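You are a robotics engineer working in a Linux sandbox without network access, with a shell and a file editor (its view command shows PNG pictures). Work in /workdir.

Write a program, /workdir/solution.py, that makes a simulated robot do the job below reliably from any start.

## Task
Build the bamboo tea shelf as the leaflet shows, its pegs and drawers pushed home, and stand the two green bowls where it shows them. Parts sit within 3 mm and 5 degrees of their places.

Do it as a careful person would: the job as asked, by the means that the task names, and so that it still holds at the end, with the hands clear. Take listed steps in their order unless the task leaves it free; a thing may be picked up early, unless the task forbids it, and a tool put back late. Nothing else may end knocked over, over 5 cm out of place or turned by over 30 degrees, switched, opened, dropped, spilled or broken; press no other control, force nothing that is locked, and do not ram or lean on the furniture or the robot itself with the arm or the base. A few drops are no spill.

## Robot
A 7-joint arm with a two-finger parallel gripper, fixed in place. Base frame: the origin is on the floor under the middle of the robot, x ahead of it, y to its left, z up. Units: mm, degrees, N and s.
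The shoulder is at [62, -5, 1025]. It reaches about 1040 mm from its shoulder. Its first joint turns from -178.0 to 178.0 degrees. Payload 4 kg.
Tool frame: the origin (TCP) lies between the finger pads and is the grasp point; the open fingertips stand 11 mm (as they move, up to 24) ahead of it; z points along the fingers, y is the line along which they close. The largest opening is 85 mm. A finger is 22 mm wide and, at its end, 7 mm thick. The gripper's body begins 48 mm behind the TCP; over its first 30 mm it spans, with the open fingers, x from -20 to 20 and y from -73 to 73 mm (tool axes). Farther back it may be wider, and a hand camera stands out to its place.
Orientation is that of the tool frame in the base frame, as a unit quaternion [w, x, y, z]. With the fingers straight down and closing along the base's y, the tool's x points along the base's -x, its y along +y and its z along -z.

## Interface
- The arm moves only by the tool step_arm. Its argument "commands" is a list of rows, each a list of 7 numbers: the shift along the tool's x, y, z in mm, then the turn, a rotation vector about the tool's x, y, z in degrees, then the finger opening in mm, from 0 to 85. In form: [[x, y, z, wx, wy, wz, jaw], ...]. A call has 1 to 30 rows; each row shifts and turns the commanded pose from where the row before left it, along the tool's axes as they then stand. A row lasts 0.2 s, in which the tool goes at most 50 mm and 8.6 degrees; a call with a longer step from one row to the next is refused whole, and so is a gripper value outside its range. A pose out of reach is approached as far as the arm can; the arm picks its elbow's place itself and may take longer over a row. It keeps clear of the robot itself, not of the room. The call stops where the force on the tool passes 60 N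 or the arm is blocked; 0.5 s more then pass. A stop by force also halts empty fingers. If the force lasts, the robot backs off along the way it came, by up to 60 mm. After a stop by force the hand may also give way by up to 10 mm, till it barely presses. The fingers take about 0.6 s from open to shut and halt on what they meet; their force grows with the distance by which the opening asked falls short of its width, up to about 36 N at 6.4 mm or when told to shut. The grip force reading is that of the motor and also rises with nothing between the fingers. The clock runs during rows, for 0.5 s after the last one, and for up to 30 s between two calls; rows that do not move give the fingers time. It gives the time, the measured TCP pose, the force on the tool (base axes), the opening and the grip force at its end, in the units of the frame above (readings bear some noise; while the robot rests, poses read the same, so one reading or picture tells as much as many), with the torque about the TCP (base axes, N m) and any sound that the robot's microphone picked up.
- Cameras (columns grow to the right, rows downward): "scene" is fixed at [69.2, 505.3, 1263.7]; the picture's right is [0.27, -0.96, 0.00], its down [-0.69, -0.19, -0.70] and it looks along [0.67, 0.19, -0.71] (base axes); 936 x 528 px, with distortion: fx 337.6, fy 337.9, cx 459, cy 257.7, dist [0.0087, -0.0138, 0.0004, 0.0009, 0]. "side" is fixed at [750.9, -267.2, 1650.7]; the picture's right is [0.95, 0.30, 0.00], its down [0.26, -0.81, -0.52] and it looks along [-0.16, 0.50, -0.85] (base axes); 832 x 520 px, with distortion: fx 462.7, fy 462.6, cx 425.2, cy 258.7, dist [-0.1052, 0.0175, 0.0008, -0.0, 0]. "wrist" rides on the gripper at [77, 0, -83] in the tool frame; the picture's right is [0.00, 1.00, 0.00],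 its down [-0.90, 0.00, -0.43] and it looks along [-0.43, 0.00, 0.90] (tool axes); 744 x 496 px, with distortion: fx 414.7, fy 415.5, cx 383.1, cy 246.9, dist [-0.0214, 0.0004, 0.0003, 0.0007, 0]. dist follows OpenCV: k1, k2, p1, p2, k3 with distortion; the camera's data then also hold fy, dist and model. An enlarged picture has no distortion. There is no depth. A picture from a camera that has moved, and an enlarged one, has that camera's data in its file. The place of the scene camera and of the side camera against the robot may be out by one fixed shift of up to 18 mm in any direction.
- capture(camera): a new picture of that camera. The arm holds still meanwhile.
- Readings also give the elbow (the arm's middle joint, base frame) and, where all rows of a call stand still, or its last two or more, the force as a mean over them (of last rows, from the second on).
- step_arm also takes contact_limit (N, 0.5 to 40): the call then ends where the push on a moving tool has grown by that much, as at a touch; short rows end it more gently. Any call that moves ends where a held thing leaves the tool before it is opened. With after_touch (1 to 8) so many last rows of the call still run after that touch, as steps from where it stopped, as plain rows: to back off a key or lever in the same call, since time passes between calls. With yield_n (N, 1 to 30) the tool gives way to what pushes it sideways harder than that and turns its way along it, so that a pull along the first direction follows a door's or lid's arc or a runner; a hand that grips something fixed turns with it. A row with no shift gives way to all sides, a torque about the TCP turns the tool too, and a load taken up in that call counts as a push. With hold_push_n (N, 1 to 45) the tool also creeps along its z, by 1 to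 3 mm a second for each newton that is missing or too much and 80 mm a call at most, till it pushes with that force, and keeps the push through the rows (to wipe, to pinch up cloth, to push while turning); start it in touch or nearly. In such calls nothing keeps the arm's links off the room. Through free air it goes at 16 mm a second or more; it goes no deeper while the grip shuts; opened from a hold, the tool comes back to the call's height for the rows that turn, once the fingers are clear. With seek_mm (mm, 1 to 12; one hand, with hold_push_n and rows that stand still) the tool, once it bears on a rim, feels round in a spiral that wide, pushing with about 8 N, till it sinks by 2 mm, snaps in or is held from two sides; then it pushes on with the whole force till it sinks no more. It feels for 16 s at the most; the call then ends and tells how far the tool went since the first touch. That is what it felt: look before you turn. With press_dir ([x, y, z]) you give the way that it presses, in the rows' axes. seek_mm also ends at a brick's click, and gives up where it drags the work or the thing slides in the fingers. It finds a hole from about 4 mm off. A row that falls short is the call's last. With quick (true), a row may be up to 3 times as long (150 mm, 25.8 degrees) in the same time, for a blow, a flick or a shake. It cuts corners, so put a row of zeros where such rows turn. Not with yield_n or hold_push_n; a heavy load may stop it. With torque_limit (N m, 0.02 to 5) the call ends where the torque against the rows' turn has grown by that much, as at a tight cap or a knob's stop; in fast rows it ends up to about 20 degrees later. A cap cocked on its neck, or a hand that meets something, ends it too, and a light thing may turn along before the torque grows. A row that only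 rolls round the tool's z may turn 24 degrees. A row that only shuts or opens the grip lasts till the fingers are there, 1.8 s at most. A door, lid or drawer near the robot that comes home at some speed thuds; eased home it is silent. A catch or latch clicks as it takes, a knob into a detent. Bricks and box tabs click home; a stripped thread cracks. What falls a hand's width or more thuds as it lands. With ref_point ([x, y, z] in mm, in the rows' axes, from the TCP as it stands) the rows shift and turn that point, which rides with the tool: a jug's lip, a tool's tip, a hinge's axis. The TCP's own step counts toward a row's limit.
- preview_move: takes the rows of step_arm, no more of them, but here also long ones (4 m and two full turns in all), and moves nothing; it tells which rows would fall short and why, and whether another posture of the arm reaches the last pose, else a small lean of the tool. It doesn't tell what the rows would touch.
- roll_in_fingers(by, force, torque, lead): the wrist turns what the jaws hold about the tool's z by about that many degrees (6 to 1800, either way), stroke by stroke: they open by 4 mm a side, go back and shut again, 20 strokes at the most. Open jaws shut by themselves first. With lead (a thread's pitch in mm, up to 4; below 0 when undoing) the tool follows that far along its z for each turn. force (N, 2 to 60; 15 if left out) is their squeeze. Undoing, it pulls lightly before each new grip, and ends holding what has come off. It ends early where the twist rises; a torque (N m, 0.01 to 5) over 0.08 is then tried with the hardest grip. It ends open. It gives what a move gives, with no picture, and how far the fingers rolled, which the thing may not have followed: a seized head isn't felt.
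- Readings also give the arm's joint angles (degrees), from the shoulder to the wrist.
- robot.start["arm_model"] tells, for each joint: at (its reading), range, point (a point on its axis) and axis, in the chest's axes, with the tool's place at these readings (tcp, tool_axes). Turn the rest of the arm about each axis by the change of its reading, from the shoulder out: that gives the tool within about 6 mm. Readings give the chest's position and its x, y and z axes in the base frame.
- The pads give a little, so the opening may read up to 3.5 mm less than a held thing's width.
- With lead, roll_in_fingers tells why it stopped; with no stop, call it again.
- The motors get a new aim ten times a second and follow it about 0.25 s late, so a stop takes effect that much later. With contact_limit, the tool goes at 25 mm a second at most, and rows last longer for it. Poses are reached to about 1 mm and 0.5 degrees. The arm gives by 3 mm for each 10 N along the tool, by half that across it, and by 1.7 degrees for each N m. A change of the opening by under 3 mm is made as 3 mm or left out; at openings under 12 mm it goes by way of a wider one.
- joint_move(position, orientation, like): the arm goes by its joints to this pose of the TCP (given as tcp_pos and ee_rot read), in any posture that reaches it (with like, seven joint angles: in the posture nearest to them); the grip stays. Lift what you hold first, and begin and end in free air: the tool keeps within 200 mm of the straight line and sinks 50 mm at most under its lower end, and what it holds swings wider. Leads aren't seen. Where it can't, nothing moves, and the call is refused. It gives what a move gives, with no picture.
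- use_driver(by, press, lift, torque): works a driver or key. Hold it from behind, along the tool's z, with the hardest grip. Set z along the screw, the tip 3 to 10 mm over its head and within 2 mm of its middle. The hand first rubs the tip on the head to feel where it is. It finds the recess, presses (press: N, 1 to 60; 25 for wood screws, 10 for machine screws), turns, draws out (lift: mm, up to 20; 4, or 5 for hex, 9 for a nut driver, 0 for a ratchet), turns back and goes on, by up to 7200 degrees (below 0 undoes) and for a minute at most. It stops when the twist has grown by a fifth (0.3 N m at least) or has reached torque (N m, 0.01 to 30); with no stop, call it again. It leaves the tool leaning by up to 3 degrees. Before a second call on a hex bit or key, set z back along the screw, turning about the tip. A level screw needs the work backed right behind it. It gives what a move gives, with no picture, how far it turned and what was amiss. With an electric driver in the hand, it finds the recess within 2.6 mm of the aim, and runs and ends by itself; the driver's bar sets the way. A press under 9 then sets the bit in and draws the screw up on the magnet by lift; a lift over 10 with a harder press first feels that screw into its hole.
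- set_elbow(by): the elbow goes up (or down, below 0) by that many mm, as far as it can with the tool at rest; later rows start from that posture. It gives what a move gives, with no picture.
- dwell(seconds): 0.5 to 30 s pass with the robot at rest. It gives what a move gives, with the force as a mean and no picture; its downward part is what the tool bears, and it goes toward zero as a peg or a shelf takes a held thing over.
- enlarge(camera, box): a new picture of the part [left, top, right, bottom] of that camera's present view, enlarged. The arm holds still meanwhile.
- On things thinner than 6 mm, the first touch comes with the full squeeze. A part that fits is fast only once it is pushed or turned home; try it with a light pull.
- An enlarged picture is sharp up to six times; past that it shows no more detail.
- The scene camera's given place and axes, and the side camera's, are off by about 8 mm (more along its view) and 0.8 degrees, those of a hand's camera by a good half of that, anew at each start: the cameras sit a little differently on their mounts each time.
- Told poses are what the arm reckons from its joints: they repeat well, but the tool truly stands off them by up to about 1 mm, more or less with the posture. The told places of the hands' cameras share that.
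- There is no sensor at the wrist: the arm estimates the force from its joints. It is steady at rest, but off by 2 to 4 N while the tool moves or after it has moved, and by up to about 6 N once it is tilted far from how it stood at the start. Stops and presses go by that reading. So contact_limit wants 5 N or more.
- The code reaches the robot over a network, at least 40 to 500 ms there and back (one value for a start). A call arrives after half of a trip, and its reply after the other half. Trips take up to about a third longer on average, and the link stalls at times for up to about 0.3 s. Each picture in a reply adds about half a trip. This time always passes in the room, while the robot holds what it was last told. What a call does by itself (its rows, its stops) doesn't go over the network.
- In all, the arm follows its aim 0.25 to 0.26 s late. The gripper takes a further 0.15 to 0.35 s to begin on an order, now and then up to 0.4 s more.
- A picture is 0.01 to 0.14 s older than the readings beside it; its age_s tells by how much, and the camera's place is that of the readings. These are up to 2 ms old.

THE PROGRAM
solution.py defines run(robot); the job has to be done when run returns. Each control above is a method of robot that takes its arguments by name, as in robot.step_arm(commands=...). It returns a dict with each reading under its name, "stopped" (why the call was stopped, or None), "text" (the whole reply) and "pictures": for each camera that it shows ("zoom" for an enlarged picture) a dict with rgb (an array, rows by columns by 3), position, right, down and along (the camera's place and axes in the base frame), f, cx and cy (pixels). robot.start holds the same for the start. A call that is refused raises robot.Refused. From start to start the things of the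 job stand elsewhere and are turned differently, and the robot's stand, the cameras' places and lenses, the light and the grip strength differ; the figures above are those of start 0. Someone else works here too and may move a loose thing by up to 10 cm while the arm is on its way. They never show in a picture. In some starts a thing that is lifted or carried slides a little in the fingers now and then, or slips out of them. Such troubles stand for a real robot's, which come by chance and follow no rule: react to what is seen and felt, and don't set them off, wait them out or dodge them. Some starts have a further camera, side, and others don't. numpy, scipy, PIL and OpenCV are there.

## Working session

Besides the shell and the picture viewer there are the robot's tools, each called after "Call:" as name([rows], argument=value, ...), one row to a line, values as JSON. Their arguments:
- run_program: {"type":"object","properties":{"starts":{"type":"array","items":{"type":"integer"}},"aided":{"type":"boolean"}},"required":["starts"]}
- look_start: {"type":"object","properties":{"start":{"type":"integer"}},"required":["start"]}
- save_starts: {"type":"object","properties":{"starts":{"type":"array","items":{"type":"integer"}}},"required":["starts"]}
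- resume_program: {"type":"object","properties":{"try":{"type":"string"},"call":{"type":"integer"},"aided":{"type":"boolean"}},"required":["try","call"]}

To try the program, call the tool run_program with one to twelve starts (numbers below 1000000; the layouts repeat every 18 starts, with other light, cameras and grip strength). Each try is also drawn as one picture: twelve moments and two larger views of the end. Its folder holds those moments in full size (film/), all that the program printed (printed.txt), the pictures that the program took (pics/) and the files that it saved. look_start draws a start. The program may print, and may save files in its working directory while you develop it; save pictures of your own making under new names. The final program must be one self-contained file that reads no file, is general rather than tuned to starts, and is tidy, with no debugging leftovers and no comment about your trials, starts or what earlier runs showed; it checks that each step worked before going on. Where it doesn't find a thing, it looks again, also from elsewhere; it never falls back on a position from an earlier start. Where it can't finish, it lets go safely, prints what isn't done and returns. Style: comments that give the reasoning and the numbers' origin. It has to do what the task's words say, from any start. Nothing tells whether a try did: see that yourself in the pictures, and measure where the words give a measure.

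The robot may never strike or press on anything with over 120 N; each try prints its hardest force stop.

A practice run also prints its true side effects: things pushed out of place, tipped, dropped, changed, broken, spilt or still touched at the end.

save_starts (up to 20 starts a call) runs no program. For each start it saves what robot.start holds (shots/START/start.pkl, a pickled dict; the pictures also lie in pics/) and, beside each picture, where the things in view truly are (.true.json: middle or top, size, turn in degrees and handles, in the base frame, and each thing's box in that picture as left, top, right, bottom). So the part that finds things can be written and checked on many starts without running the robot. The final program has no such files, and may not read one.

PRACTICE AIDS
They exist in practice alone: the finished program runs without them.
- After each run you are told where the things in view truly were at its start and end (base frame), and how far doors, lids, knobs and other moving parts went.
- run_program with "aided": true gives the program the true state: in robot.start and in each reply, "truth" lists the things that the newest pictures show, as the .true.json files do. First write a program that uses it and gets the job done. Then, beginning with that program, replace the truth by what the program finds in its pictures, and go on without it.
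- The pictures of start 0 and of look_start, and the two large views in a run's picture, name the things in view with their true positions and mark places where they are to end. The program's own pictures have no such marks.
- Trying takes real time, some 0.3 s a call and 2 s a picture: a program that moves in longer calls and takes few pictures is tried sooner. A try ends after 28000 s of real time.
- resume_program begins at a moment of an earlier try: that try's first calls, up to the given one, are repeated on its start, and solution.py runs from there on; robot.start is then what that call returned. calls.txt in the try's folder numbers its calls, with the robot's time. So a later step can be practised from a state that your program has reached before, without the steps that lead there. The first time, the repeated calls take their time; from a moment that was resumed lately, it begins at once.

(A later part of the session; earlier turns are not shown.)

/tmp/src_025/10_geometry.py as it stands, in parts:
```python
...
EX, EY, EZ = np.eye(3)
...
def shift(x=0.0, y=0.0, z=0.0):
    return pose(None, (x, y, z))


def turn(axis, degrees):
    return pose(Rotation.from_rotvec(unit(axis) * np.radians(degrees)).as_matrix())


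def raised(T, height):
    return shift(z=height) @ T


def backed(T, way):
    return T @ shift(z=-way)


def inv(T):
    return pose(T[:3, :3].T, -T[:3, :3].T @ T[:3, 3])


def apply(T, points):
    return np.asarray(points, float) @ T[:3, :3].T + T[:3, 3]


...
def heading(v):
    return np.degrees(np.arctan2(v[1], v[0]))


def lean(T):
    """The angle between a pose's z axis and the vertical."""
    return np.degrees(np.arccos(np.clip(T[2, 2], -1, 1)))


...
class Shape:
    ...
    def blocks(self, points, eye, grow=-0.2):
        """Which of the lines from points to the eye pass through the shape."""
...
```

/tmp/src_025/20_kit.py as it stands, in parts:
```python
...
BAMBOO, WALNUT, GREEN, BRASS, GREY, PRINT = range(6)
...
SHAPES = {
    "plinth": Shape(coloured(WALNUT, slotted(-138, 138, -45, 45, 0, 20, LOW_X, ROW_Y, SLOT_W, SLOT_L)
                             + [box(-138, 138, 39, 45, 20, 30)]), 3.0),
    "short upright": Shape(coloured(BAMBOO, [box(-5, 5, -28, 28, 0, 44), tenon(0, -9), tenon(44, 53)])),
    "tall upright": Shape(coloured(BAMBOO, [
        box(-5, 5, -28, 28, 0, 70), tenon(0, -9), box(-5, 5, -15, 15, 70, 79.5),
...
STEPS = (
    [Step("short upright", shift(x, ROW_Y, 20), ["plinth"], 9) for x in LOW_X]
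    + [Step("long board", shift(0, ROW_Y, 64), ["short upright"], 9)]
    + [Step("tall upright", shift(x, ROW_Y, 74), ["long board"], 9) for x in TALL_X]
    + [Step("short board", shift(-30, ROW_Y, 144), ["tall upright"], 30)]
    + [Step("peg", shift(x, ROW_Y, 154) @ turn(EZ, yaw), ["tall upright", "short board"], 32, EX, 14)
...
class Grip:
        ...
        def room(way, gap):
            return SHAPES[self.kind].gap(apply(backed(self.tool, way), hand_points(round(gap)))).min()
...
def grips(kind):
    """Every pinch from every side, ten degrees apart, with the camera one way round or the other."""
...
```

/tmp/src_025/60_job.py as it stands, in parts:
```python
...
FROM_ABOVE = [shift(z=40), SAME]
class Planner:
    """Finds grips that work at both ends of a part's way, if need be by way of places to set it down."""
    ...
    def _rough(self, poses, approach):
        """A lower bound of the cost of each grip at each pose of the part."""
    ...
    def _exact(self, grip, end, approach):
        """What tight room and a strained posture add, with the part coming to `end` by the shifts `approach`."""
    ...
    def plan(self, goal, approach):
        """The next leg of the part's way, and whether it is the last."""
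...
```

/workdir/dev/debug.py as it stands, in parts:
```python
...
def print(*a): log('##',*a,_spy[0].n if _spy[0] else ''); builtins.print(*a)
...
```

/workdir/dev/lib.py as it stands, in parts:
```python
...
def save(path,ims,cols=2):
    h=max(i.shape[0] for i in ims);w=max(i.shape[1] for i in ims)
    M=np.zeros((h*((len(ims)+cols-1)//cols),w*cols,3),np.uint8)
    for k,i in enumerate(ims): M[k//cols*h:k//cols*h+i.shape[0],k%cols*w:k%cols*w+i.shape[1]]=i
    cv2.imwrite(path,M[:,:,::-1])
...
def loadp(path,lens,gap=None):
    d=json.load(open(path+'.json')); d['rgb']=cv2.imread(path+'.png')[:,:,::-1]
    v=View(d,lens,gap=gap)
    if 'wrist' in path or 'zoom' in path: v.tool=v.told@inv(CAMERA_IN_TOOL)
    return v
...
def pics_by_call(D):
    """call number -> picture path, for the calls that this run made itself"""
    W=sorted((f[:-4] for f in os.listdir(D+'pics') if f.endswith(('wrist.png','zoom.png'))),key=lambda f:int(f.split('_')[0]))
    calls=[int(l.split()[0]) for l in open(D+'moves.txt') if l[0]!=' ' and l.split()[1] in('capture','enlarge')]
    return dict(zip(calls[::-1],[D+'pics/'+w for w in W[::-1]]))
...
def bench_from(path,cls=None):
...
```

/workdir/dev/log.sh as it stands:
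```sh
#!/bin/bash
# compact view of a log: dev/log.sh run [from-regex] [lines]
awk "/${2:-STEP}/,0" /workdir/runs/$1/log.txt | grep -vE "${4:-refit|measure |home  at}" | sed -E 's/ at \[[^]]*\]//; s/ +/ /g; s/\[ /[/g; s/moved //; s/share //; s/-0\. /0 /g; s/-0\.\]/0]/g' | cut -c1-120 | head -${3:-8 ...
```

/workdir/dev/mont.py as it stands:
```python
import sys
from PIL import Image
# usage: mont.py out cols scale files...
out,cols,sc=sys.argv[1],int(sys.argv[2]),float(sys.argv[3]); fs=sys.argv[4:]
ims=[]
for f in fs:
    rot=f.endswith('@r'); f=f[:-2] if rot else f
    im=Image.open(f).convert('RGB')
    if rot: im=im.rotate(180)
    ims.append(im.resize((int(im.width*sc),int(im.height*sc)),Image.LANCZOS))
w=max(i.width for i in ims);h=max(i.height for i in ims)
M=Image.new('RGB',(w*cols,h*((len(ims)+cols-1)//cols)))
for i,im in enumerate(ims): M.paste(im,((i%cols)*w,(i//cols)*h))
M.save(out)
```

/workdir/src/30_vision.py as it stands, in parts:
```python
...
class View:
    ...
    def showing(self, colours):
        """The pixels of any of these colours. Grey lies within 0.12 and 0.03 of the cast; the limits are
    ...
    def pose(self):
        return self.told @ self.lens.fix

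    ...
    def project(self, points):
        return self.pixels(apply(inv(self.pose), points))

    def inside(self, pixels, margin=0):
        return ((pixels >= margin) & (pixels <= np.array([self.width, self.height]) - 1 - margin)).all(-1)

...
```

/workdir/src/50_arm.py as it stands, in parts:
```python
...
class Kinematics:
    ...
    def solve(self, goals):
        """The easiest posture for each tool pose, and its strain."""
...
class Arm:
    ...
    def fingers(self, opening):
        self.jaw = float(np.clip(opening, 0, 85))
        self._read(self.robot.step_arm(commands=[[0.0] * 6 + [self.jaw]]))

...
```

Call:
run_program(starts=[22,24,25,31,38])

```text
start 22: the program ran to its end; ended at 1549 s after 665 calls; force stops 0; side effects: none; picture: runs/027_start22/film.png
truly, at the start (base frame, mm): shelf plinth middle [462.0, -124.0, 745.0], turned -58.0 degrees; short upright middle [438.0, 170.0, 770.0], turned -90.0 degrees; short upright middle [438.0, 124.0, 770.0], turned -90.0 degrees; short upright middle [438.0, 78.0, 770.0], turned -90.0 degrees; tall upright middle [438.0, 262.0, 793.0], turned -90.0 degrees; tall upright middle [438.0, 216.0, 793.0], turned -90.0 degrees; long shelf board middle [392.0, -361.0, 751.0], turned 5.0 degrees; short shelf board middle [356.0, -452.0, 751.0], turned 5.0 degrees; locking peg middle [378.0, 182.0, 746.0], turned -112.0 degrees; small tea drawer middle [317.0, -555.0, 759.0], turned 108.0 degrees; locking peg middle [291.0, -22.0, 738.0], turned 122.0 degrees; small tea drawer middle [567.0, -538.0, 758.0], turned 71.0 degrees; celadon tea bowl middle [669.0, 246.0, 746.0], turned 33.0 degrees; celadon tea bowl middle [525.0, 81.0, 754.0], turned -105.0 degrees; second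 shelf parts board middle [401.0, -452.0, 738.0], turned -85.0 degrees; shelf leaflet middle [762.0, -59.0, 863.0], turned -80.0 degrees
truly, at the end (base frame, mm): shelf plinth middle [462.0, -124.0, 745.0], turned -58.0 degrees; short upright middle [409.0, -22.0, 772.0], turned 122.0 degrees; short upright middle [531.0, -217.0, 772.0], turned 122.0 degrees; short upright middle [470.0, -119.0, 772.0], turned -58.0 degrees; tall upright middle [422.0, -44.0, 849.0], turned 122.0 degrees; tall upright middle [486.0, -146.0, 849.0], turned 122.0 degrees; long shelf board middle [470.0, -120.0, 799.0], turned -58.0 degrees; short shelf board middle [454.0, -95.0, 879.0], turned -58.0 degrees; locking peg middle [423.0, -46.0, 892.0], turned -58.0 degrees; small tea drawer middle [317.0, -555.0, 759.0], turned 108.0 degrees; locking peg middle [291.0, -22.0, 738.0], turned 122.0 degrees; small tea drawer middle [567.0, -538.0, 758.0], turned 71.0 degrees; celadon tea bowl middle [669.0, 246.0, 746.0], turned 33.0 degrees; celadon tea bowl middle [525.0, 81.0, 754.0], turned -105.0 degrees; second shelf parts board middle [401.0, -452.0, 738.0], turned -85.0 degrees
Trouble: the short board, or something next to it, is not where it was.
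Trouble: no peg can be taken.
Trouble: no peg can be taken.
Trouble: no peg can be taken.
Trouble: no peg can be taken.
Trouble: no peg can be taken.
Trouble: the peg, or something next to it, is not where it was.
Trouble: no peg can be taken.
Trouble: no peg can be taken.
Trouble: no peg can be taken.
Trouble: no peg can be taken.
Not done: peg, drawer, drawer, bowl, bowl.

start 24: the program ran to its end; ended at 1130 s after 639 calls; force stops 0; side effects: none; picture: runs/027_start24/film.png
truly, at the start (base frame, mm): shelf plinth middle [532.0, 415.0, 745.0], turned -40.0 degrees; short upright middle [296.0, 607.0, 770.0], turned -45.0 degrees; short upright middle [328.0, 574.0, 770.0], turned -45.0 degrees; short upright middle [361.0, 542.0, 770.0], turned -45.0 degrees; tall upright middle [231.0, 672.0, 793.0], turned -45.0 degrees; tall upright middle [263.0, 639.0, 793.0], turned -45.0 degrees; long shelf board middle [636.0, 208.0, 751.0], turned 48.0 degrees; short shelf board middle [671.0, 115.0, 751.0], turned 48.0 degrees; locking peg middle [175.0, 526.0, 746.0], turned 158.0 degrees; small tea drawer middle [725.0, -10.0, 759.0], turned -10.0 degrees; locking peg middle [378.0, 434.0, 738.0], turned 105.0 degrees; small tea drawer middle [851.0, 262.0, 756.0], turned -100.0 degrees; celadon tea bowl middle [307.0, 737.0, 754.0], turned -77.0 degrees; celadon tea bowl middle [439.0, 695.0, 746.0], turned 123.0 degrees; second shelf parts board middle [704.0, 146.0, 738.0], turned -42.0 degrees
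truly, at the end (base frame, mm): shelf plinth middle [532.0, 415.0, 745.0], turned -40.0 degrees; short upright middle [451.0, 497.0, 772.0], turned 140.0 degrees; short upright middle [539.0, 423.0, 772.0], turned -40.0 degrees; short upright middle [627.0, 349.0, 772.0], turned 140.0 degrees; tall upright middle [562.0, 404.0, 849.0], turned 140.0 degrees; tall upright middle [471.0, 482.0, 849.0], turned 140.0 degrees; long shelf board middle [539.0, 423.0, 799.0], turned -40.0 degrees; short shelf board middle [517.0, 443.0, 879.0], turned -40.0 degrees; locking peg middle [473.0, 480.0, 892.0], turned -40.0 degrees; small tea drawer middle [490.0, 453.0, 771.0], turned -40.0 degrees; locking peg middle [561.0, 405.0, 892.0], turned 140.0 degrees; small tea drawer middle [577.0, 380.0, 771.0], turned -40.0 degrees; celadon tea bowl middle [608.0, 366.0, 820.0], turned -20.0 degrees; celadon tea bowl middle [516.0, 443.0, 900.0], turned 51.0 degrees
Trouble: the fingers did not close on the bowl.
The tea shelf is built and the bowls stand on it.

start 25: the program ran to its end; ended at 1031 s after 673 calls; force stops 0; side effects: none; picture: runs/027_start25/film.png
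truly, at the start (base frame, mm): shelf plinth middle [510.0, -244.0, 745.0], turned -90.0 degrees; short upright middle [488.0, 70.0, 770.0], turned -90.0 degrees; short upright middle [488.0, 24.0, 770.0], turned -90.0 degrees; short upright middle [488.0, -22.0, 770.0], turned -90.0 degrees; tall upright middle [488.0, 162.0, 793.0], turned -90.0 degrees; tall upright middle [488.0, 116.0, 793.0], turned -90.0 degrees; long shelf board middle [437.0, -464.0, 751.0], turned 5.0 degrees; short shelf board middle [400.0, -555.0, 751.0], turned 5.0 degrees; locking peg middle [345.0, 121.0, 746.0], turned -104.0 degrees; small tea drawer middle [343.0, -680.0, 759.0], turned 1.0 degrees; locking peg middle [367.0, -106.0, 738.0], turned -169.0 degrees; small tea drawer middle [614.0, -632.0, 757.0], turned 78.0 degrees; celadon tea bowl middle [621.0, 91.0, 754.0], turned -96.0 degrees; celadon tea bowl middle [654.0, -18.0, 746.0], turned 32.0 degrees; second shelf parts board middle [446.0, -555.0, 738.0], turned -85.0 degrees
truly, at the end (base frame, mm): shelf plinth middle [510.0, -244.0, 745.0], turned -90.0 degrees; short upright middle [520.0, -359.0, 772.0], turned 91.0 degrees; short upright middle [520.0, -244.0, 772.0], turned 90.0 degrees; short upright middle [521.0, -129.0, 772.0], turned 90.0 degrees; tall upright middle [521.0, -274.0, 849.0], turned 90.0 degrees; tall upright middle [522.0, -154.0, 849.0], turned 90.0 degrees; long shelf board middle [521.0, -244.0, 799.0], turned -90.0 degrees; short shelf board middle [522.0, -214.0, 879.0], turned -90.0 degrees; locking peg middle [522.0, -157.0, 892.0], turned -90.0 degrees; small tea drawer middle [512.0, -186.0, 771.0], turned -90.0 degrees; locking peg middle [521.0, -271.0, 892.0], turned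 90.0 degrees; small tea drawer middle [512.0, -302.0, 771.0], turned -90.0 degrees; celadon tea bowl middle [521.0, -331.0, 820.0], turned -117.0 degrees; celadon tea bowl middle [522.0, -215.0, 900.0], turned 83.0 degrees
The tea shelf is built and the bowls stand on it.

start 31: the program ran to its end; ended at 1091 s after 671 calls; force stops 0; side effects: none; picture: runs/027_start31/film.png
truly, at the start (base frame, mm): shelf plinth middle [462.0, -223.0, 745.0], turned -76.0 degrees; short upright middle [438.0, 70.0, 770.0], turned -90.0 degrees; short upright middle [438.0, 24.0, 770.0], turned -90.0 degrees; short upright middle [438.0, -22.0, 770.0], turned -90.0 degrees; tall upright middle [438.0, 162.0, 793.0], turned -90.0 degrees; tall upright middle [438.0, 116.0, 793.0], turned -90.0 degrees; long shelf board middle [384.0, -457.0, 751.0], turned 6.0 degrees; short shelf board middle [348.0, -549.0, 751.0], turned 6.0 degrees; locking peg middle [291.0, 123.0, 746.0], turned -132.0 degrees; small tea drawer middle [338.0, -691.0, 759.0], turned 43.0 degrees; locking peg middle [293.0, -119.0, 738.0], turned 109.0 degrees; small tea drawer middle [559.0, -663.0, 758.0], turned 53.0 degrees; celadon tea bowl middle [702.0, 88.0, 746.0], turned 142.0 degrees; celadon tea bowl middle [583.0, 32.0, 751.0], turned 101.0 degrees; second shelf parts board middle [393.0, -548.0, 738.0], turned -84.0 degrees
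truly, at the end (base frame, mm): shelf plinth middle [463.0, -223.0, 745.0], turned -76.0 degrees; short upright middle [501.0, -332.0, 772.0], turned -75.0 degrees; short upright middle [445.0, -109.0, 772.0], turned 104.0 degrees; short upright middle [473.0, -221.0, 772.0], turned -76.0 degrees; tall upright middle [481.0, -249.0, 849.0], turned 104.0 degrees; tall upright middle [451.0, -133.0, 849.0], turned -76.0 degrees; long shelf board middle [473.0, -221.0, 799.0], turned -76.0 degrees; short shelf board middle [466.0, -191.0, 879.0], turned 104.0 degrees; locking peg middle [480.0, -246.0, 892.0], turned 104.0 degrees; small tea drawer middle [451.0, -167.0, 771.0], turned -76.0 degrees; locking peg middle [452.0, -136.0, 892.0], turned -76.0 degrees; small tea drawer middle [479.0, -278.0, 771.0], turned -76.0 degrees; celadon tea bowl middle [494.0, -305.0, 820.0], turned -174.0 degrees; celadon tea bowl middle [466.0, -191.0, 900.0], turned -40.0 degrees; shelf leaflet middle [730.0, -267.0, 863.0], turned -97.0 degrees
The tea shelf is built and the bowls stand on it.

start 38: the program crashed; ended at 2552 s after 1300 calls; force stops 0; side effects: shelf peg0 is still touched; picture: runs/027_start38/film.png
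truly, at the start (base frame, mm): shelf plinth middle [467.0, -209.0, 745.0], turned -100.0 degrees; short upright middle [438.0, 120.0, 770.0], turned -90.0 degrees; short upright middle [438.0, 74.0, 770.0], turned -90.0 degrees; short upright middle [438.0, 28.0, 770.0], turned -90.0 degrees; tall upright middle [438.0, 212.0, 793.0], turned -90.0 degrees; tall upright middle [438.0, 166.0, 793.0], turned -90.0 degrees; long shelf board middle [432.0, -416.0, 751.0], turned -1.0 degrees; short shelf board middle [385.0, -503.0, 751.0], turned -1.0 degrees; locking peg middle [324.0, 129.0, 746.0], turned -5.0 degrees; small tea drawer middle [293.0, -633.0, 759.0], turned -115.0 degrees; locking peg middle [293.0, 10.0, 746.0], turned 102.0 degrees; small tea drawer middle [665.0, -563.0, 751.0], turned -139.0 degrees; celadon tea bowl middle [665.0, 177.0, 746.0], turned -80.0 degrees; celadon tea bowl middle [595.0, -30.0, 746.0], turned 118.0 degrees; first shelf parts board middle [428.0, 120.0, 739.0], turned -90.0 degrees
truly, at the end (base frame, mm): shelf plinth middle [466.0, -210.0, 745.0], turned -99.0 degrees; short upright middle [477.0, -212.0, 772.0], turned 81.0 degrees; short upright middle [458.0, -325.0, 772.0], turned 81.0 degrees; short upright middle [495.0, -98.0, 772.0], turned 80.0 degrees; tall upright middle [492.0, -120.0, 850.0], turned 81.0 degrees; tall upright middle [473.0, -239.0, 858.0], turned 81.0 degrees; long shelf board middle [477.0, -212.0, 799.0], turned -99.0 degrees; short shelf board middle [483.0, -178.0, 883.0], turned 81.0 degrees; locking peg middle [492.0, -121.0, 893.0], turned -100.0 degrees; small tea drawer middle [478.0, -155.0, 771.0], turned -99.0 degrees; locking peg middle [474.0, -233.0, 901.0], turned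 81.0 degrees; small tea drawer middle [346.0, 187.0, 759.0], turned 79.0 degrees; celadon tea bowl middle [665.0, 177.0, 746.0], turned -80.0 degrees; celadon tea bowl middle [595.0, -30.0, 746.0], turned 118.0 degrees; shelf leaflet middle [759.0, -182.0, 863.0], turned -85.0 degrees; first shelf parts board middle [428.0, 120.0, 739.0], turned -90.0 degrees
Trouble: the fingers did not close on the drawer.
Trouble: the drawer met something on the way to its place.
Trouble: a pose is out of reach.
Trouble: the peg does not go home.
Trouble: the peg does not go home.
Trouble: the peg does not go home.
Trouble: the peg does not go home.
Trouble: the peg does not go home.
Trouble: the peg does not go home.
Traceback (most recent call last):
  File "solution.py", line 2274, in run
    try: _run(Spy(robot))
         ~~~~^^^^^^^^^^^^
  File "solution.py", line 2132, in run
    job.work()
    ~~~~~~~~^^
  File "solution.py", line 2104, in work
    self.do(step)
    ~~~~~~~^^^^^^
  File "solution.py", line 2262, in do
    super().do(step)
    ~~~~~~~~~~^^^^^^
  File "solution.py", line 2012, in do
    self.settle(self.part_at(step), step)
    ~~~~~~~~~~~^^^^^^^^^^^^^^^^^^^^^^^^^^
  File "solution.py", line 1983, in settle
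    self.squeeze_peg(step, left)
    ~~~~~~~~~~~~~~~~^^^^^^^^^^^^
  File "solution.py", line 1940, in squeeze_peg
    arm.move(shift(*home[:3, 0] * ((a + b) / 2 - middle)) @ backed(tool, tip_reach(b - a) - tip_reach(opening)), rest=1)
    ~~~~~~~~^^^^^^^^^^^^^^^^^^^^^^^^^^^^^^^^^^^^^^^^^^^^^^^^^^^^^^^^^^^^^^^^^^^^^^^^^^^^^^^^^^^^^^^^^^^^^^^^^^^^^^^^^^^^
  File "solution.py", line 2186, in _move2
    r=_move(self,*a,**k); self.robot.log.write(f"   off {np.round(self.tool[:3,3]-self.aim[:3,3],1)} {np.round(rotvec(self.tool@inv(self.aim)),1)} {r}\n"); return r
  File "solution.py", line 966, in move
    self._read(self.robot.step_arm(commands=rows[first:first + 30], **options))
               ~~~~~~~~~~~~~~~~~~~^^^^^^^^^^^^^^^^^^^^^^^^^^^^^^^^^^^^^^^^^^^^
  File "solution.py", line 2173, in g
    if s.n>BUDGET or _time.time()-_t0>4000: raise SystemError('budget')
                                            ^^^^^^^^^^^^^^^^^^^^^^^^^^^
SystemError: budget
```

```bash
cd /workdir; dev/log.sh 027_start22 'STEP 8' 200 'refit|measure |home  at|way_left|frame|fitted|fit_held|MEASURE' | head -30; cat > /tmp/t.py <<'EOF'
exec(open('/workdir/dev/lib.py').read())
import time
B=bench_from('/workdir/runs/027_start22/state8.pkl')
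for t in B.things: print(t.kind,np.round(t.middle),round(heading(t.pose[:3,0])),round(lean(t.pose)),t.place is not None,t.lost)
th=[t for t in B.things if t.kind=='peg' and t.place is None][0]
P=Planner(B,th); st=STEPS[8]
t0=time.time(); print(P.plan(B.plinth.pose@st.place,st.approach),time.time()-t0)
r=P._rough([th.pose],FROM_ABOVE)[:,0]; G=grips('peg')
n=0
for g in np.argsort(r):
    if not G[g].fits or not np.isfinite(r[g]): continue
    tool=th.pose@G[g].tool
    if G[g].opening-G[g].width<10: continue
    print(round(r[g],1),G[g].width,np.round(G[g].tool[:3,3]),round(180-lean(tool)),np.round(tool[:3,0],1),P._exact(G[g],th.pose,FROM_ABOVE),[round(float(B.room(backed(tool,w),G[g].opening,th)),1) for w in (0,30,80)],[B.arm.kinematics.solve([T])[1] for T in (tool,backed(tool,80),raised(tool,40))])
    n+=1
    if n>14: break
EOF
python3 /tmp/t.py
```

```text
STEP 8 peg 403 t 444
## Trouble: no peg can be taken. 403
INSPECT 404
 SEARCH 427 [('peg', (array([298., -514., 757.]), 89))]
 after inspect: done [0, 1, 2, 3, 4, 5, 6, 7] lost []
STEP 8 peg 427 t 528
 PICK peg [298. -514. 757.] cost 3.1 grip [14. -22. 4.] 8 [1. 0 0.] lean 2 1 427
## Trouble: no peg can be taken. 435
INSPECT 436
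 SEARCH 458 [('peg', (array([294., -515., 771.]), 174))]
 after inspect: done [0, 1, 2, 3, 4, 5, 6, 7] lost []
STEP 8 peg 458 t 644
## Trouble: no peg can be taken. 458
INSPECT 459
 SEARCH 481 [('peg', (array([294., -515., 771.]), 170))]
 after inspect: done [0, 1, 2, 3, 4, 5, 6, 7] lost []
STEP 8 peg 481 t 731
## Trouble: no peg can be taken. 481
INSPECT 482
 SEARCH 504 [('peg', (array([294., -515., 771.]), 169))]
 after inspect: done [0, 1, 2, 3, 4, 5, 6, 7] lost []
STEP 8 peg 504 t 801
## Trouble: no peg can be taken. 504
INSPECT 505
 SEARCH 527 [('peg', (array([295., -515., 757.]), 92))]
 after inspect: done [0, 1, 2, 3, 4, 5, 6, 7] lost []
STEP 8 peg 527 t 875
 PICK peg [295. -515. 757.] cost 3.6 grip [14. -22. 4.] 8 [-1. 0. 0.] lean 9 9 527
## Trouble: the peg, or something next to it, is not where it was. 534
INSPECT 535
plinth [ 460. -125.  746.] -58 0 True False
leaflet [762. -60. 866.] -80 0 False False
long board [ 469. -120.  800.] -58 0 True False
short board [453. -94. 880.] -58 0 True False
tall upright [421. -43. 850.] -58 0 True False
tall upright [ 485. -145.  850.] -58 0 True False
drawer [ 316. -555.  758.] 108 1 False False
drawer [ 568. -538.  756.] 71 9 False False
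short upright [408. -22. 772.] -58 0 True False
short upright [ 530. -217.  772.] -58 1 True False
short upright [ 469. -120.  772.] -58 0 True False
bowl [524.  81. 755.] -166 0 False False
bowl [670. 246. 743.] 40 2 False False
peg [423. -46. 893.] -58 2 True False
peg [ 298. -516.  741.] -165 87 False False
rack [427. 171. 739.] -90 0 False False
mat [ 400. -452.  734.] -84 0 False False
(None, False) 37.961756229400635
0.0 8 [ 14. -22.   4.] 4 [1.  0.3 0. ] inf [-1.4, 8.9, 30.0] [array([0.]), array([0.]), array([0.])]
0.0 8 [ 14. -24.   4.] 4 [1.  0.3 0. ] inf [0.6, 8.9, 30.0] [array([0.]), array([0.]), array([0.])]
0.0 8 [ 14. -22.   4.] 4 [-1.  -0.3 -0. ] inf [-1.4, 8.8, 30.0] [array([0.]), array([0.]), array([0.])]
0.0 8 [ 14. -24.   4.] 4 [-1.  -0.3 -0. ] inf [0.6, 9.1, 30.0] [array([0.]), array([0.]), array([0.])]
0.0 17 [ -8. -27.   8.] 4 [-1.  -0.3 -0. ] inf [-2.4, -2.0, 30.0] [array([0.]), array([0.]), array([0.])]
0.0 17 [ -8. -23.   8.] 4 [-1.  -0.3 -0. ] inf [-2.4, -2.0, 30.0] [array([0.]), array([0.]), array([0.])]
0.0 17 [ -8. -23.   8.] 4 [1.  0.3 0. ] inf [-2.5, -2.0, 30.0] [array([0.]), array([0.]), array([0.])]
0.0 17 [ -8. -19.   8.] 4 [1.  0.3 0. ] inf [-2.4, -2.1, 30.0] [array([0.]), array([0.]), array([0.])]
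0.0 17 [ -8. -19.   8.] 4 [-1.  -0.3 -0. ] inf [-2.3, -2.1, 30.0] [array([0.]), array([0.]), array([0.])]
0.0 17 [ -8. -27.   8.] 4 [1.  0.3 0. ] inf [-2.4, -2.0, 30.0] [array([0.]), array([0.]), array([0.])]
0.0 8 [ 10. -22.   4.] 8 [-1.  -0.3  0.1] inf [-0.7, 8.0, 30.0] [array([0.]), array([0.]), array([0.])]
0.0 8 [ 10. -24.   4.] 8 [-1.  -0.3  0.1] inf [-0.4, 8.3, 30.0] [array([0.]), array([0.]), array([0.])]
0.0 17 [-11. -19.   8.] 8 [ 1.   0.3 -0.1] inf [-2.5, -2.3, 30.0] [array([0.]), array([0.]), array([0.])]
0.0 17 [-12. -27.   8.] 8 [-1.  -0.3  0.1] inf [-2.5, -2.4, 30.0] [array([0.]), array([0.]), array([0.])]
0.0 17 [-12. -23.   8.] 8 [ 1.   0.3 -0.1] inf [-2.4, -2.5, 30.0] [array([0.]), array([0.]), array([0.])]
```

```bash
cd /workdir; dev/log.sh 027_start38 'STEP 10' 200 'refit|measure |home  at|way_left [pd]|fitted' | head -70
```

```text
STEP 10 drawer 459 t 397
 PICK drawer [665. -562. 751.] cost 2.9 grip [0. -48. 40.] 14 [0 0.9 0.3] lean 20 20 459
## Trouble: the fingers did not close on the drawer. 469
INSPECT 471
 fit268 frame [-0.5 0.3 -0.2 -0.1 0 0. ] 0.82 n 523 pic 474
 fit269 frame [-0.3 0 0 -0.1 0 0.1] 0.96 n 437 pic 477
 fit270 frame [-0.7 -0.3 -0.2 -0.1 0 0.1] 0.88 n 507 pic 480
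 MEASURE peg [-0.2 0.4 0.2 0.9 0.7 -0.4]
 MEASURE peg [0 0.3 0 -0.6 1.2 0.1]
 MEASURE drawer [-0.4 0.1 -0.1 -0.6 0.2 -0.2]
 SEARCH 492 [('drawer', (array([689., -651., 748.]), 4))]
 after inspect: done [0, 1, 2, 3, 4, 5, 6, 7, 8, 9] lost []
STEP 10 drawer 492 t 420
 PICK drawer [689. -651. 748.] cost 4.6 grip [-50. 3. 49.] 3.5 [0. -0.8 0.6] lean 36 40 492
 fit308 fit_held [-0.7 -0.3 0 0.5 0. 0. ] 0.55 n 230 pic 502
 fit309 fit_held [0.8 0.3 1.6 1.4 1. 0.2] 0.54 n 228 pic 508
 PICK drawer [344. 186. 757.] cost 0.4 grip [50. -9. 48.] 3.5 [0. 1. 0] lean 3 0 512
 fit312 fit_held [-0.7 -0.3 0 0.2 -0.1 0.7] 0.74 n 250 pic 523
 fit313 fit_held [0. 0.3 0.7 0.6 -0.6 -0.2] 0.75 n 305 pic 528
 fit314 fit_held [0.2 0.3 0.3 0.4 -0.6 -0.3] 0.75 n 305 pic 528
 fit315 fit_held [0.2 0.3 0.3 0.4 -0.6 -0.3] 0.74 n 304 pic 528
 fit316 fit_held [0.3 0.3 0.3 0.4 14.4 -0.3] 0.75 n 305 pic 528
 fit317 fit_held [0.2 0.3 0.3 0.4 -15.6 -0.2] 0.74 n 305 pic 528
 fit318 fit_held [-7.6 -0.1 4.2 0 6.4 -0.5] 0.48 n 256 pic 528
 fit319 fit_held [-3. 0.4 -1.8 0.1 -7.4 -0.6] 0.52 n 270 pic 528
 fit320 fit_held [-3.6 -0.3 12.6 0. 15.6 -0.7] 0.47 n 216 pic 528
 fit321 fit_held [7.6 0.1 -4.7 0.2 -4.4 -0.3] 0.55 n 117 pic 528
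 fit322 fit_held [-2. 0.3 10.7 -0.5 9.1 -0.6] 0.38 n 232 pic 528
 fit323 fit_held [-7.9 0.4 -11.7 0.1 -14.8 -0.3] 0.81 n 95 pic 528
 fit324 fit_held [8.5 -0.7 3.6 -0.7 -6.8 0. ] 0.40 n 290 pic 528
 fit325 fit_held [-6.1 -0.1 -3.2 -0.2 -9.5 0 ] 0.74 n 84 pic 528
 fit326 fit_held [7.9 -0.6 -1.6 -0.4 3.1 -0.2] 0.41 n 286 pic 528
 fit327 fit_held [-1.8 0.4 8.2 -0.2 7.4 -0.2] 0.62 n 154 pic 528
 FOLLOW drawer 0.75 [-0.1 -0.5 -0.2 -0.6 0.6 0.2] 528
 fit328 frame [0.7 0. 0.4 0 0 0.1] 0.98 n 93 pic 528
 fit329 fit_held [0. -0.1 -1.3 0.6 2.5 0.3] 0.66 n 193 pic 531
 fit330 fit_held [1.4 0.2 -1.9 0.5 2.8 -0.5] 0.68 n 193 pic 531
 fit331 fit_held [1.4 0.2 -1.9 0.5 2.7 -0.5] 0.72 n 191 pic 531
 fit332 fit_held [0.7 0.2 -2.1 0.4 17.7 -0.5] 0.73 n 191 pic 531
 fit333 fit_held [1.9 0.2 -1.5 0.5 -12.2 -0.5] 0.72 n 193 pic 531
 fit334 fit_held [-1.4 0.7 -3.1 0.2 -1.9 -0.9] 0.26 n 201 pic 531
 fit335 fit_held [-2.8 -0.1 -2.9 0.1 -4.5 0.2] 0.51 n 208 pic 531
 fit336 fit_held [-4.5 0.7 4.7 0. 11. -1.2] 0.40 n 211 pic 531
 fit337 fit_held [-0.2 0 -4.2 0. -15.7 0.1] 0.61 n 202 pic 531
 fit338 fit_held [-0.3 0.5 12.9 0.3 4.9 0.3] 0.25 n 238 pic 531
 fit339 fit_held [18.6 -0.2 -5. 0.1 -16. 0.4] 0.70 n 91 pic 531
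 fit340 fit_held [7.2 0.9 3.1 -0.3 -10.5 -0.1] 0.32 n 253 pic 531
 fit341 fit_held [-14.7 0.3 -6.1 -0.1 -8.9 0.3] 0.65 n 152 pic 531
 fit342 fit_held [4.7 0.9 -2.8 -0.9 0. -0.3] 0.40 n 282 pic 531
 fit343 fit_held [6.4 0.8 -4.9 0 -9.9 -0.1] 0.80 n 136 pic 531
 FOLLOW drawer 0.66 [-0.4 1.6 2.2 2.5 0.6 -0.3] 531
 [532] STOP touch
## Trouble: the drawer met something on the way to its place. 532
 fit344 fit_held [0. 0.2 0.9 -0.5 1.7 -0.2] 0.42 n 271 pic 535
 fit345 fit_held [4. 0.3 -2.7 -0.7 -0.4 -0.4] 0.46 n 252 pic 535
 fit346 fit_held [3.9 0.5 -2.3 -0.9 -0.6 -0.6] 0.47 n 252 pic 535
 fit347 fit_held [7.5 0. -2.8 0.2 -1.6 -0.4] 0.46 n 226 pic 535
 fit348 fit_held [-2.1 -0.2 -0.6 -0.5 8.9 0.5] 0.68 n 235 pic 535
 fit349 fit_held [5.6 0.4 -11.3 -0.3 -11.1 -0.9] 0.46 n 199 pic 535
 fit350 fit_held [-1.9 -0.2 -1.1 -0.6 -6.1 0.4] 0.68 n 235 pic 535
 fit351 fit_held [3.2 0.3 -10.8 0.1 7.1 -1. ] 0.48 n 203 pic 535
 fit352 fit_held [20.8 -0.2 -13.1 -0.3 -11.9 0.2] 0.68 n 124 pic 535
 fit353 fit_held [-0.7 0.6 -13.6 -0.7 10.8 -1. ] 0.45 n 224 pic 535
 fit354 fit_held [4.1 0.3 -4.4 0.2 -16.9 0.1] 0.45 n 74 pic 535
 fit355 fit_held [8.6 0.9 -4.8 -0.9 -3.4 -1.1] 0.48 n 298 pic 535
 fit356 fit_held [12.4 0.7 8.8 -0.6 14.9 -0.4] 0.90 n 118 pic 535
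 FOLLOW drawer 0.9 [-0.7 32.7 48.1 89.8 0.5 2.1] 535
STEP 10 drawer 535 t 460
## Trouble: a pose is out of reach. 535
 fit357 fit_held [0 0.2 0.1 -0.1 0. -0.1] 0.77 n 145 pic 537
```

```bash
cd /workdir; python3 dev/mont.py /tmp/m.png 2 1.0 runs/027_start38/fits/3{08,12,13,29,44,56}.jpg; awk '$1>=523 && $1<=545' runs/027_start38/moves.txt | grep -v '^ ' | grep -v None | sed -E 's/ q=.*F=/ F=/; s/ M=.*gap=/ gap=/; s/ j=.*\]//' ; dev/log.sh 027_start38 'a pose is out' 200 'refit|measure |home  at|way_left [pd]|fitted|fit_held' | head -40
```

```text
524 step_arm rows=4 {} t=796.0 p=[342.6, 137.6, 797.9] F=[1.4, 1.4, 0.6] gap=4.0 gf=36.1 
525 step_arm rows=3 {} t=797.2 p=[342.4, 137.1, 834.2] F=[0.5, 0.5, 0.7] gap=4.0 gf=36.0 
527 step_arm rows=28 {} t=803.9 p=[328.6, -292.7, 874.2] F=[1.6, 0.8, -1.2] gap=4.0 gf=36.3 
530 step_arm rows=3 {} t=806.1 p=[389.2, -303.6, 832.5] F=[-0.7, -0.7, 8.4] gap=4.0 gf=35.6 
532 step_arm rows=7 {'contact_limit': 7} t=808.9 p=[390.2, -303.8, 814.9] F=[0.4, 1.7, 0.2] gap=4.0 gf=36.3 STOP
533 step_arm rows=9 {} t=811.2 p=[390.3, -304.8, 845.2] F=[1.4, -0.4, 0.1] gap=4.0 gf=36.3 
534 step_arm rows=9 {} t=813.6 p=[389.6, -305.7, 875.5] F=[0.8, 0.6, -2.0] gap=4.0 gf=36.2 
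536 step_arm rows=9 {} t=816.9 p=[389.1, -305.7, 905.5] F=[-0.4, 1.2, -0.5] gap=4.0 gf=36.0 
539 step_arm rows=24 {} t=823.0 p=[314.8, 140.0, 819.2] F=[1.8, 0.9, 0.0] gap=4.0 gf=36.0 
540 step_arm rows=3 {} t=824.1 p=[316.8, 142.5, 813.7] F=[1.6, -0.1, -1.5] gap=4.0 gf=35.7 
542 step_arm rows=15 {'contact_limit': 6} t=827.3 p=[316.8, 140.4, 785.7] F=[2.2, 0.0, 0.2] gap=4.0 gf=36.5 STOP
543 step_arm rows=1 {} t=828.5 p=[316.9, 140.5, 786.1] F=[1.9, 0.2, -0.3] gap=20.9 gf=0.1 
544 step_arm rows=4 {} t=829.8 p=[317.0, 141.1, 810.2] F=[1.4, 0.7, 0.8] gap=20.9 gf=0.1 
545 step_arm rows=3 {} t=831.0 p=[316.3, 141.8, 865.3] F=[3.0, 1.4, 0.9] gap=20.9 gf=0.1 
## Trouble: a pose is out of reach. 535
PUT AWAY 537
 [542] STOP touch
INSPECT 545
 fit361 frame [-0.4 0.8 0.5 -0.1 0. 0 ] 0.51 n 539 pic 548
 fit362 frame [-0.4 0.8 0.5 -0.1 0. 0 ] 0.51 n 539 pic 548
 fit363 frame [-1.3 0.8 1.4 -0.1 -0.1 0 ] 0.49 n 551 pic 548
 fit364 frame [-0.7 0.4 0.1 -0.2 0. 0.1] 0.63 n 435 pic 551
 fit365 frame [-0.7 0.4 0.1 -0.2 0. 0.1] 0.63 n 435 pic 551
 fit366 frame [-1.3 0. 0.6 -0.1 0. 0 ] 0.51 n 508 pic 554
 fit367 frame [-1.3 0. 0.6 -0.1 0. 0 ] 0.51 n 508 pic 554
 fit368 frame [-1.3 0. 0.6 -0.1 0.1 0 ] 0.50 n 509 pic 554
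 SWAY -8 554
 MEASURE peg [-11. 0. 0.2 1. -4.4 -0.6]
 MEASURE peg None
 MEASURE drawer [0 -0.2 0.6 -0.1 0.1 0.1]
 after inspect: done [0, 1, 2, 3, 4, 5, 6, 9] lost []
STEP 7 peg 554 t 483
 fit396 frame [0.1 0.6 0.1 -0.2 0 0.3] 0.54 n 463 pic 558
 fit397 frame [0.1 0.6 0.1 -0.2 0 0.3] 0.54 n 463 pic 558
 fit398 frame [-0.2 1.4 -0.3 -0.1 0 0.7] 0.55 n 466 pic 558
 fit399 frame [0.5 -0.4 -0.7 -0.2 -0.1 0 ] 0.69 n 702 pic 562
 fit400 frame [0.5 -0.4 -0.7 -0.2 -0.1 0 ] 0.69 n 702 pic 562
 fit401 frame [0.5 -0.4 -0.7 -0.2 -0.1 0 ] 0.69 n 702 pic 562
 MEASURE peg [-11.5 -0.1 -0.4 -0.7 -3.4 0.2]
 fit410 frame [0.3 0.1 0.3 -0.1 0 -0.2] 0.33 n 454 pic 578
 fit411 frame [0.3 0.1 0.3 -0.1 0 -0.2] 0.33 n 454 pic 578
 fit412 frame [0.2 -0.3 0.7 -0.1 0.1 0 ] 0.61 n 693 pic 582
 fit413 frame [0.2 -0.3 0.7 -0.1 0.1 0 ] 0.61 n 693 pic 582
 SWAY -6 582
 MEASURE peg [-4.8 0.4 -0.6 -0.1 -3.1 0.3]
 fit422 frame [1.3 0.4 -0.9 -0.2 0. 0 ] 0.42 n 420 pic 597
 fit423 frame [1.3 0.4 -0.9 -0.2 0. 0 ] 0.42 n 420 pic 597
 fit424 frame [0.6 -0.6 -0.9 -0.1 0. 0. ] 0.69 n 683 pic 601
 fit425 frame [0.6 -0.6 -0.9 -0.1 0. 0. ] 0.69 n 683 pic 601
 fit426 frame [0.6 -0.6 -1. -0.1 0. 0 ] 0.70 n 682 pic 601
 MEASURE peg [-4.7 0.3 -0.4 0. -3.1 0.1]
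 fit435 frame [1.7 0.6 -1. -0.2 0.1 0 ] 0.50 n 425 pic 616
 fit436 frame [1.7 0.6 -1. -0.2 0.1 0 ] 0.50 n 425 pic 616
 fit437 frame [0.2 -0.3 -0.5 -0.1 0.1 0. ] 0.69 n 687 pic 620
```

View /tmp/m.png

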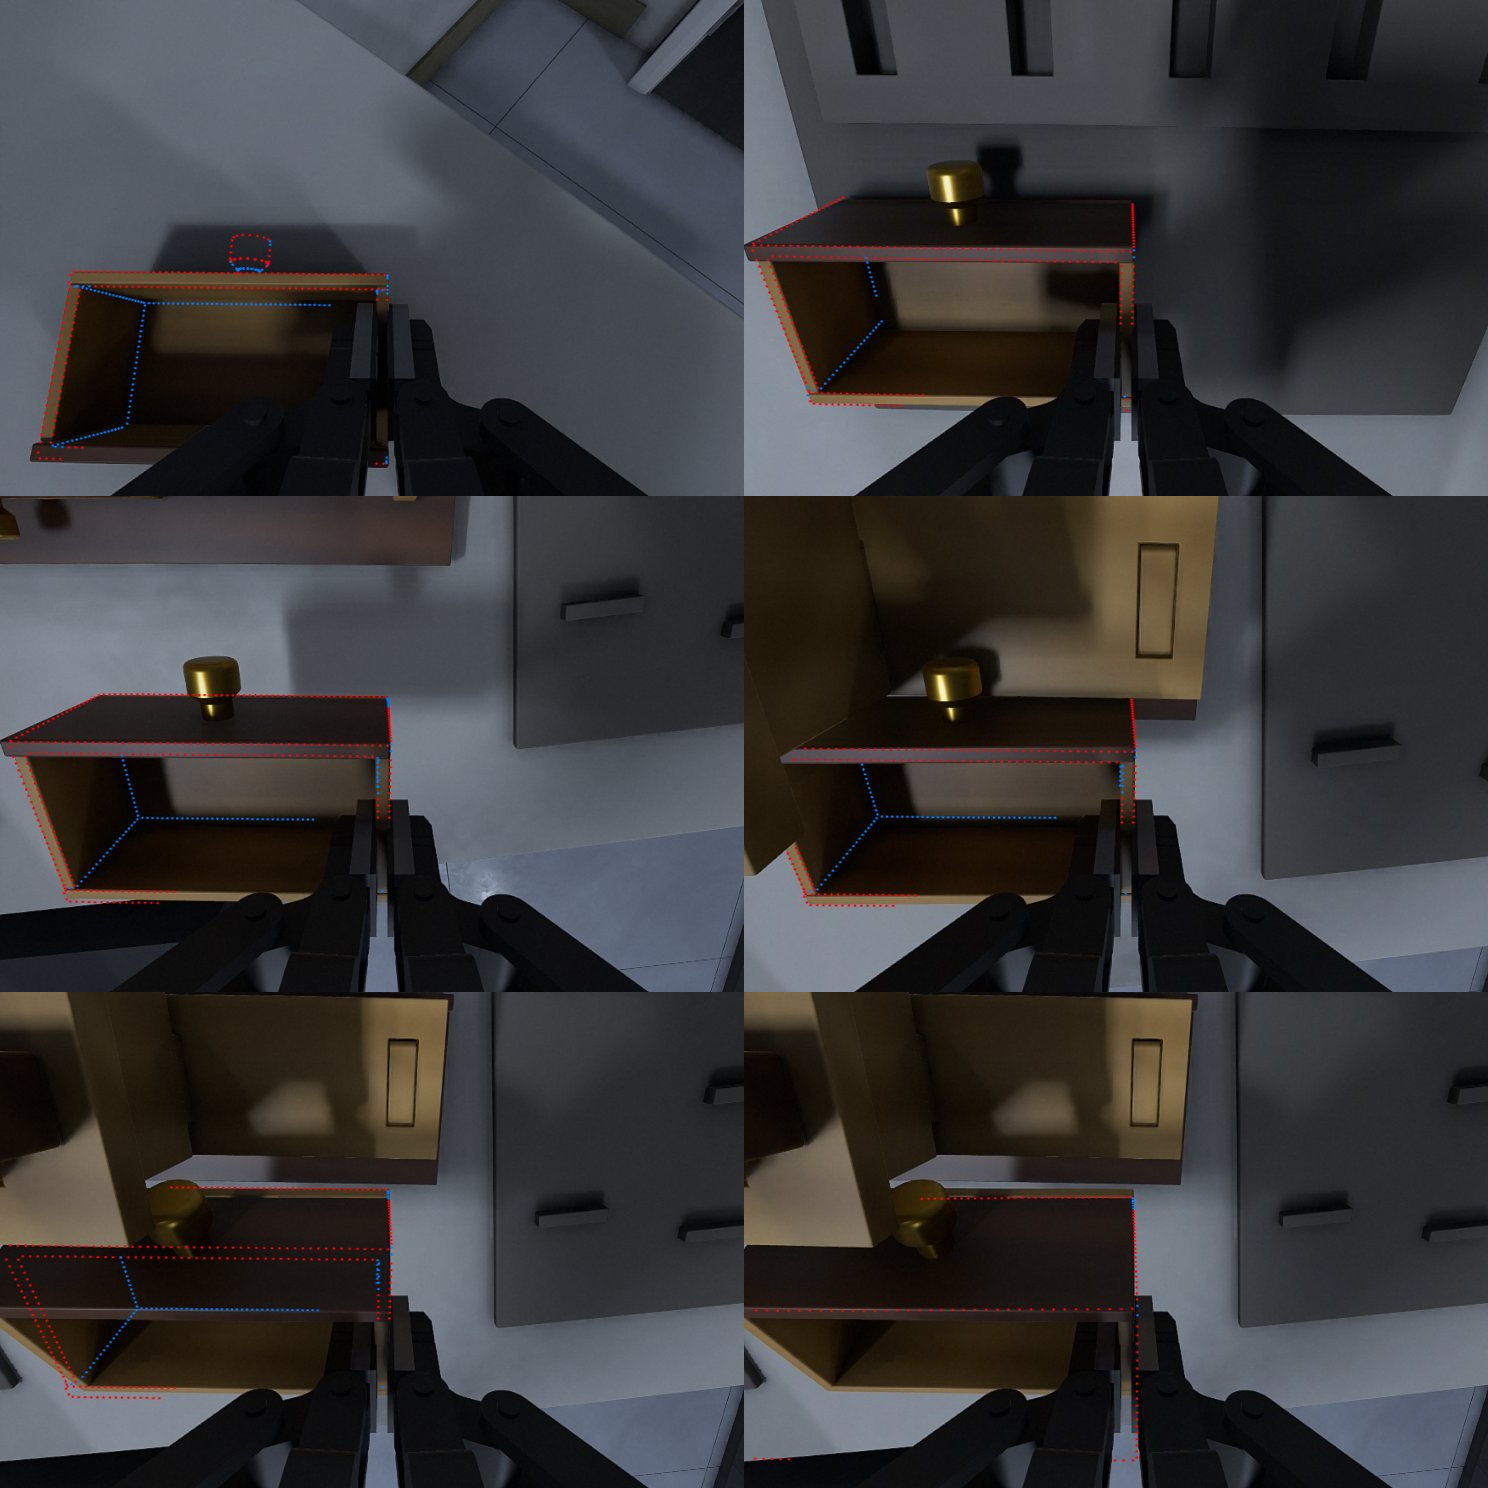

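```bash
cd /workdir; grep -E 'SEARCH|^survey' runs/027_start22/log.txt | head -4; cat > /tmp/t.py <<'EOF'
exec(open('/workdir/dev/lib.py').read())
D='/workdir/runs/027_start22/'
B=bench_from(D+'state0.pkl'); P=pics_by_call(D)
for t in B.things: print(t.kind,np.round(t.middle),round(heading(t.pose[:3,0])),round(lean(t.pose)),t.place is not None,t.lost)
V={c:loadp(p,B.arm.lens,85) for c,p in P.items() if c<=110}
T=shift(291,-22,738.5)@turn(EZ,122)@shift(*-SHAPES['peg'].middle)
ims=[]
for c in sorted(V):
    v=V[c]; px=v.project(T[:3,3])
    if v.inside(px):
        hid=v.fingers.blocks(apply(inv(v.tool),T[None,:3,3]),apply(inv(v.tool),v.pose[:3,3]))[0]
        print(c,np.round(v.pose[:3,3]),np.round(px),hid)
        if c<=36:
            m=v.showing([WALNUT]); im=v.rgb.copy(); cs,_=cv2.findContours(np.uint8(m),cv2.RETR_LIST,cv2.CHAIN_APPROX_NONE); cv2.drawContours(im,cs,-1,(0,255,0),1); cv2.circle(im,tuple(np.int32(px)),35,(255,0,0),1); ims.append(im)
save('/tmp/m.png',ims[:6],2)
EOF
python3 /tmp/t.py
```

```text
  SEARCH 63 [('peg', (array([ 295., -519.,  778.]), 96))]
survey 63 MB 489 101 [ 5.78 -4.05  3.52  0.14  0.15  0.01] ['leaflet', 'rack', 'mat']
  SEARCH 291 [('peg', (array([ 300., -513.,  758.]), 87))]
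  SEARCH 427 [('peg', (array([ 298., -514.,  757.]), 89))]
plinth [ 461. -124.  746.] -58 0 True False
leaflet [762. -60. 866.] -80 0 False False
long board [ 392. -361.  751.] 6 0 False False
short board [ 355. -452.  752.] 6 0 False False
tall upright [437. 263. 793.] 90 0 False False
tall upright [437. 216. 793.] -90 0 False False
drawer [ 317. -555.  757.] 108 0 False False
drawer [ 568. -538.  756.] 71 9 False False
short upright [437. 170. 769.] 90 0 False False
short upright [438. 124. 770.] -90 1 False False
short upright [438.  78. 768.] -90 0 False False
bowl [524.  81. 755.] -163 1 False False
bowl [670. 246. 743.] 40 2 False False
peg [377. 182. 745.] -111 1 False False
peg [ 295. -519.  778.] 17 96 False False
rack [427. 171. 739.] -90 0 False False
mat [ 400. -452.  734.] -84 0 False False
6 [ 524. -147. 1187.] [333. 473.] False
9 [ 527.  134. 1187.] [472. 490.] False
15 [ 356.  229. 1188.] [547. 424.] True
36 [ 191. -380. 1187.] [154. 481.] True
39 [ 521. -232.  986.] [481. 423.] False
42 [ 476. -123. 1017.] [136. 391.] True
48 [586. -53. 976.] [165. 344.] False
80 [320.  17. 965.] [298. 103.] False
83 [371.  49. 927.] [154. 114.] False
86 [371.  48. 897.] [116. 124.] False
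91 [371.  48. 874.] [ 76. 133.] False
95 [371.  48. 954.] [180. 104.] False
98 [543. 157. 975.] [ 48. 332.] False
101 [443. 157. 946.] [162. 361.] True
105 [443. 157. 865.] [ 86. 466.] True
```

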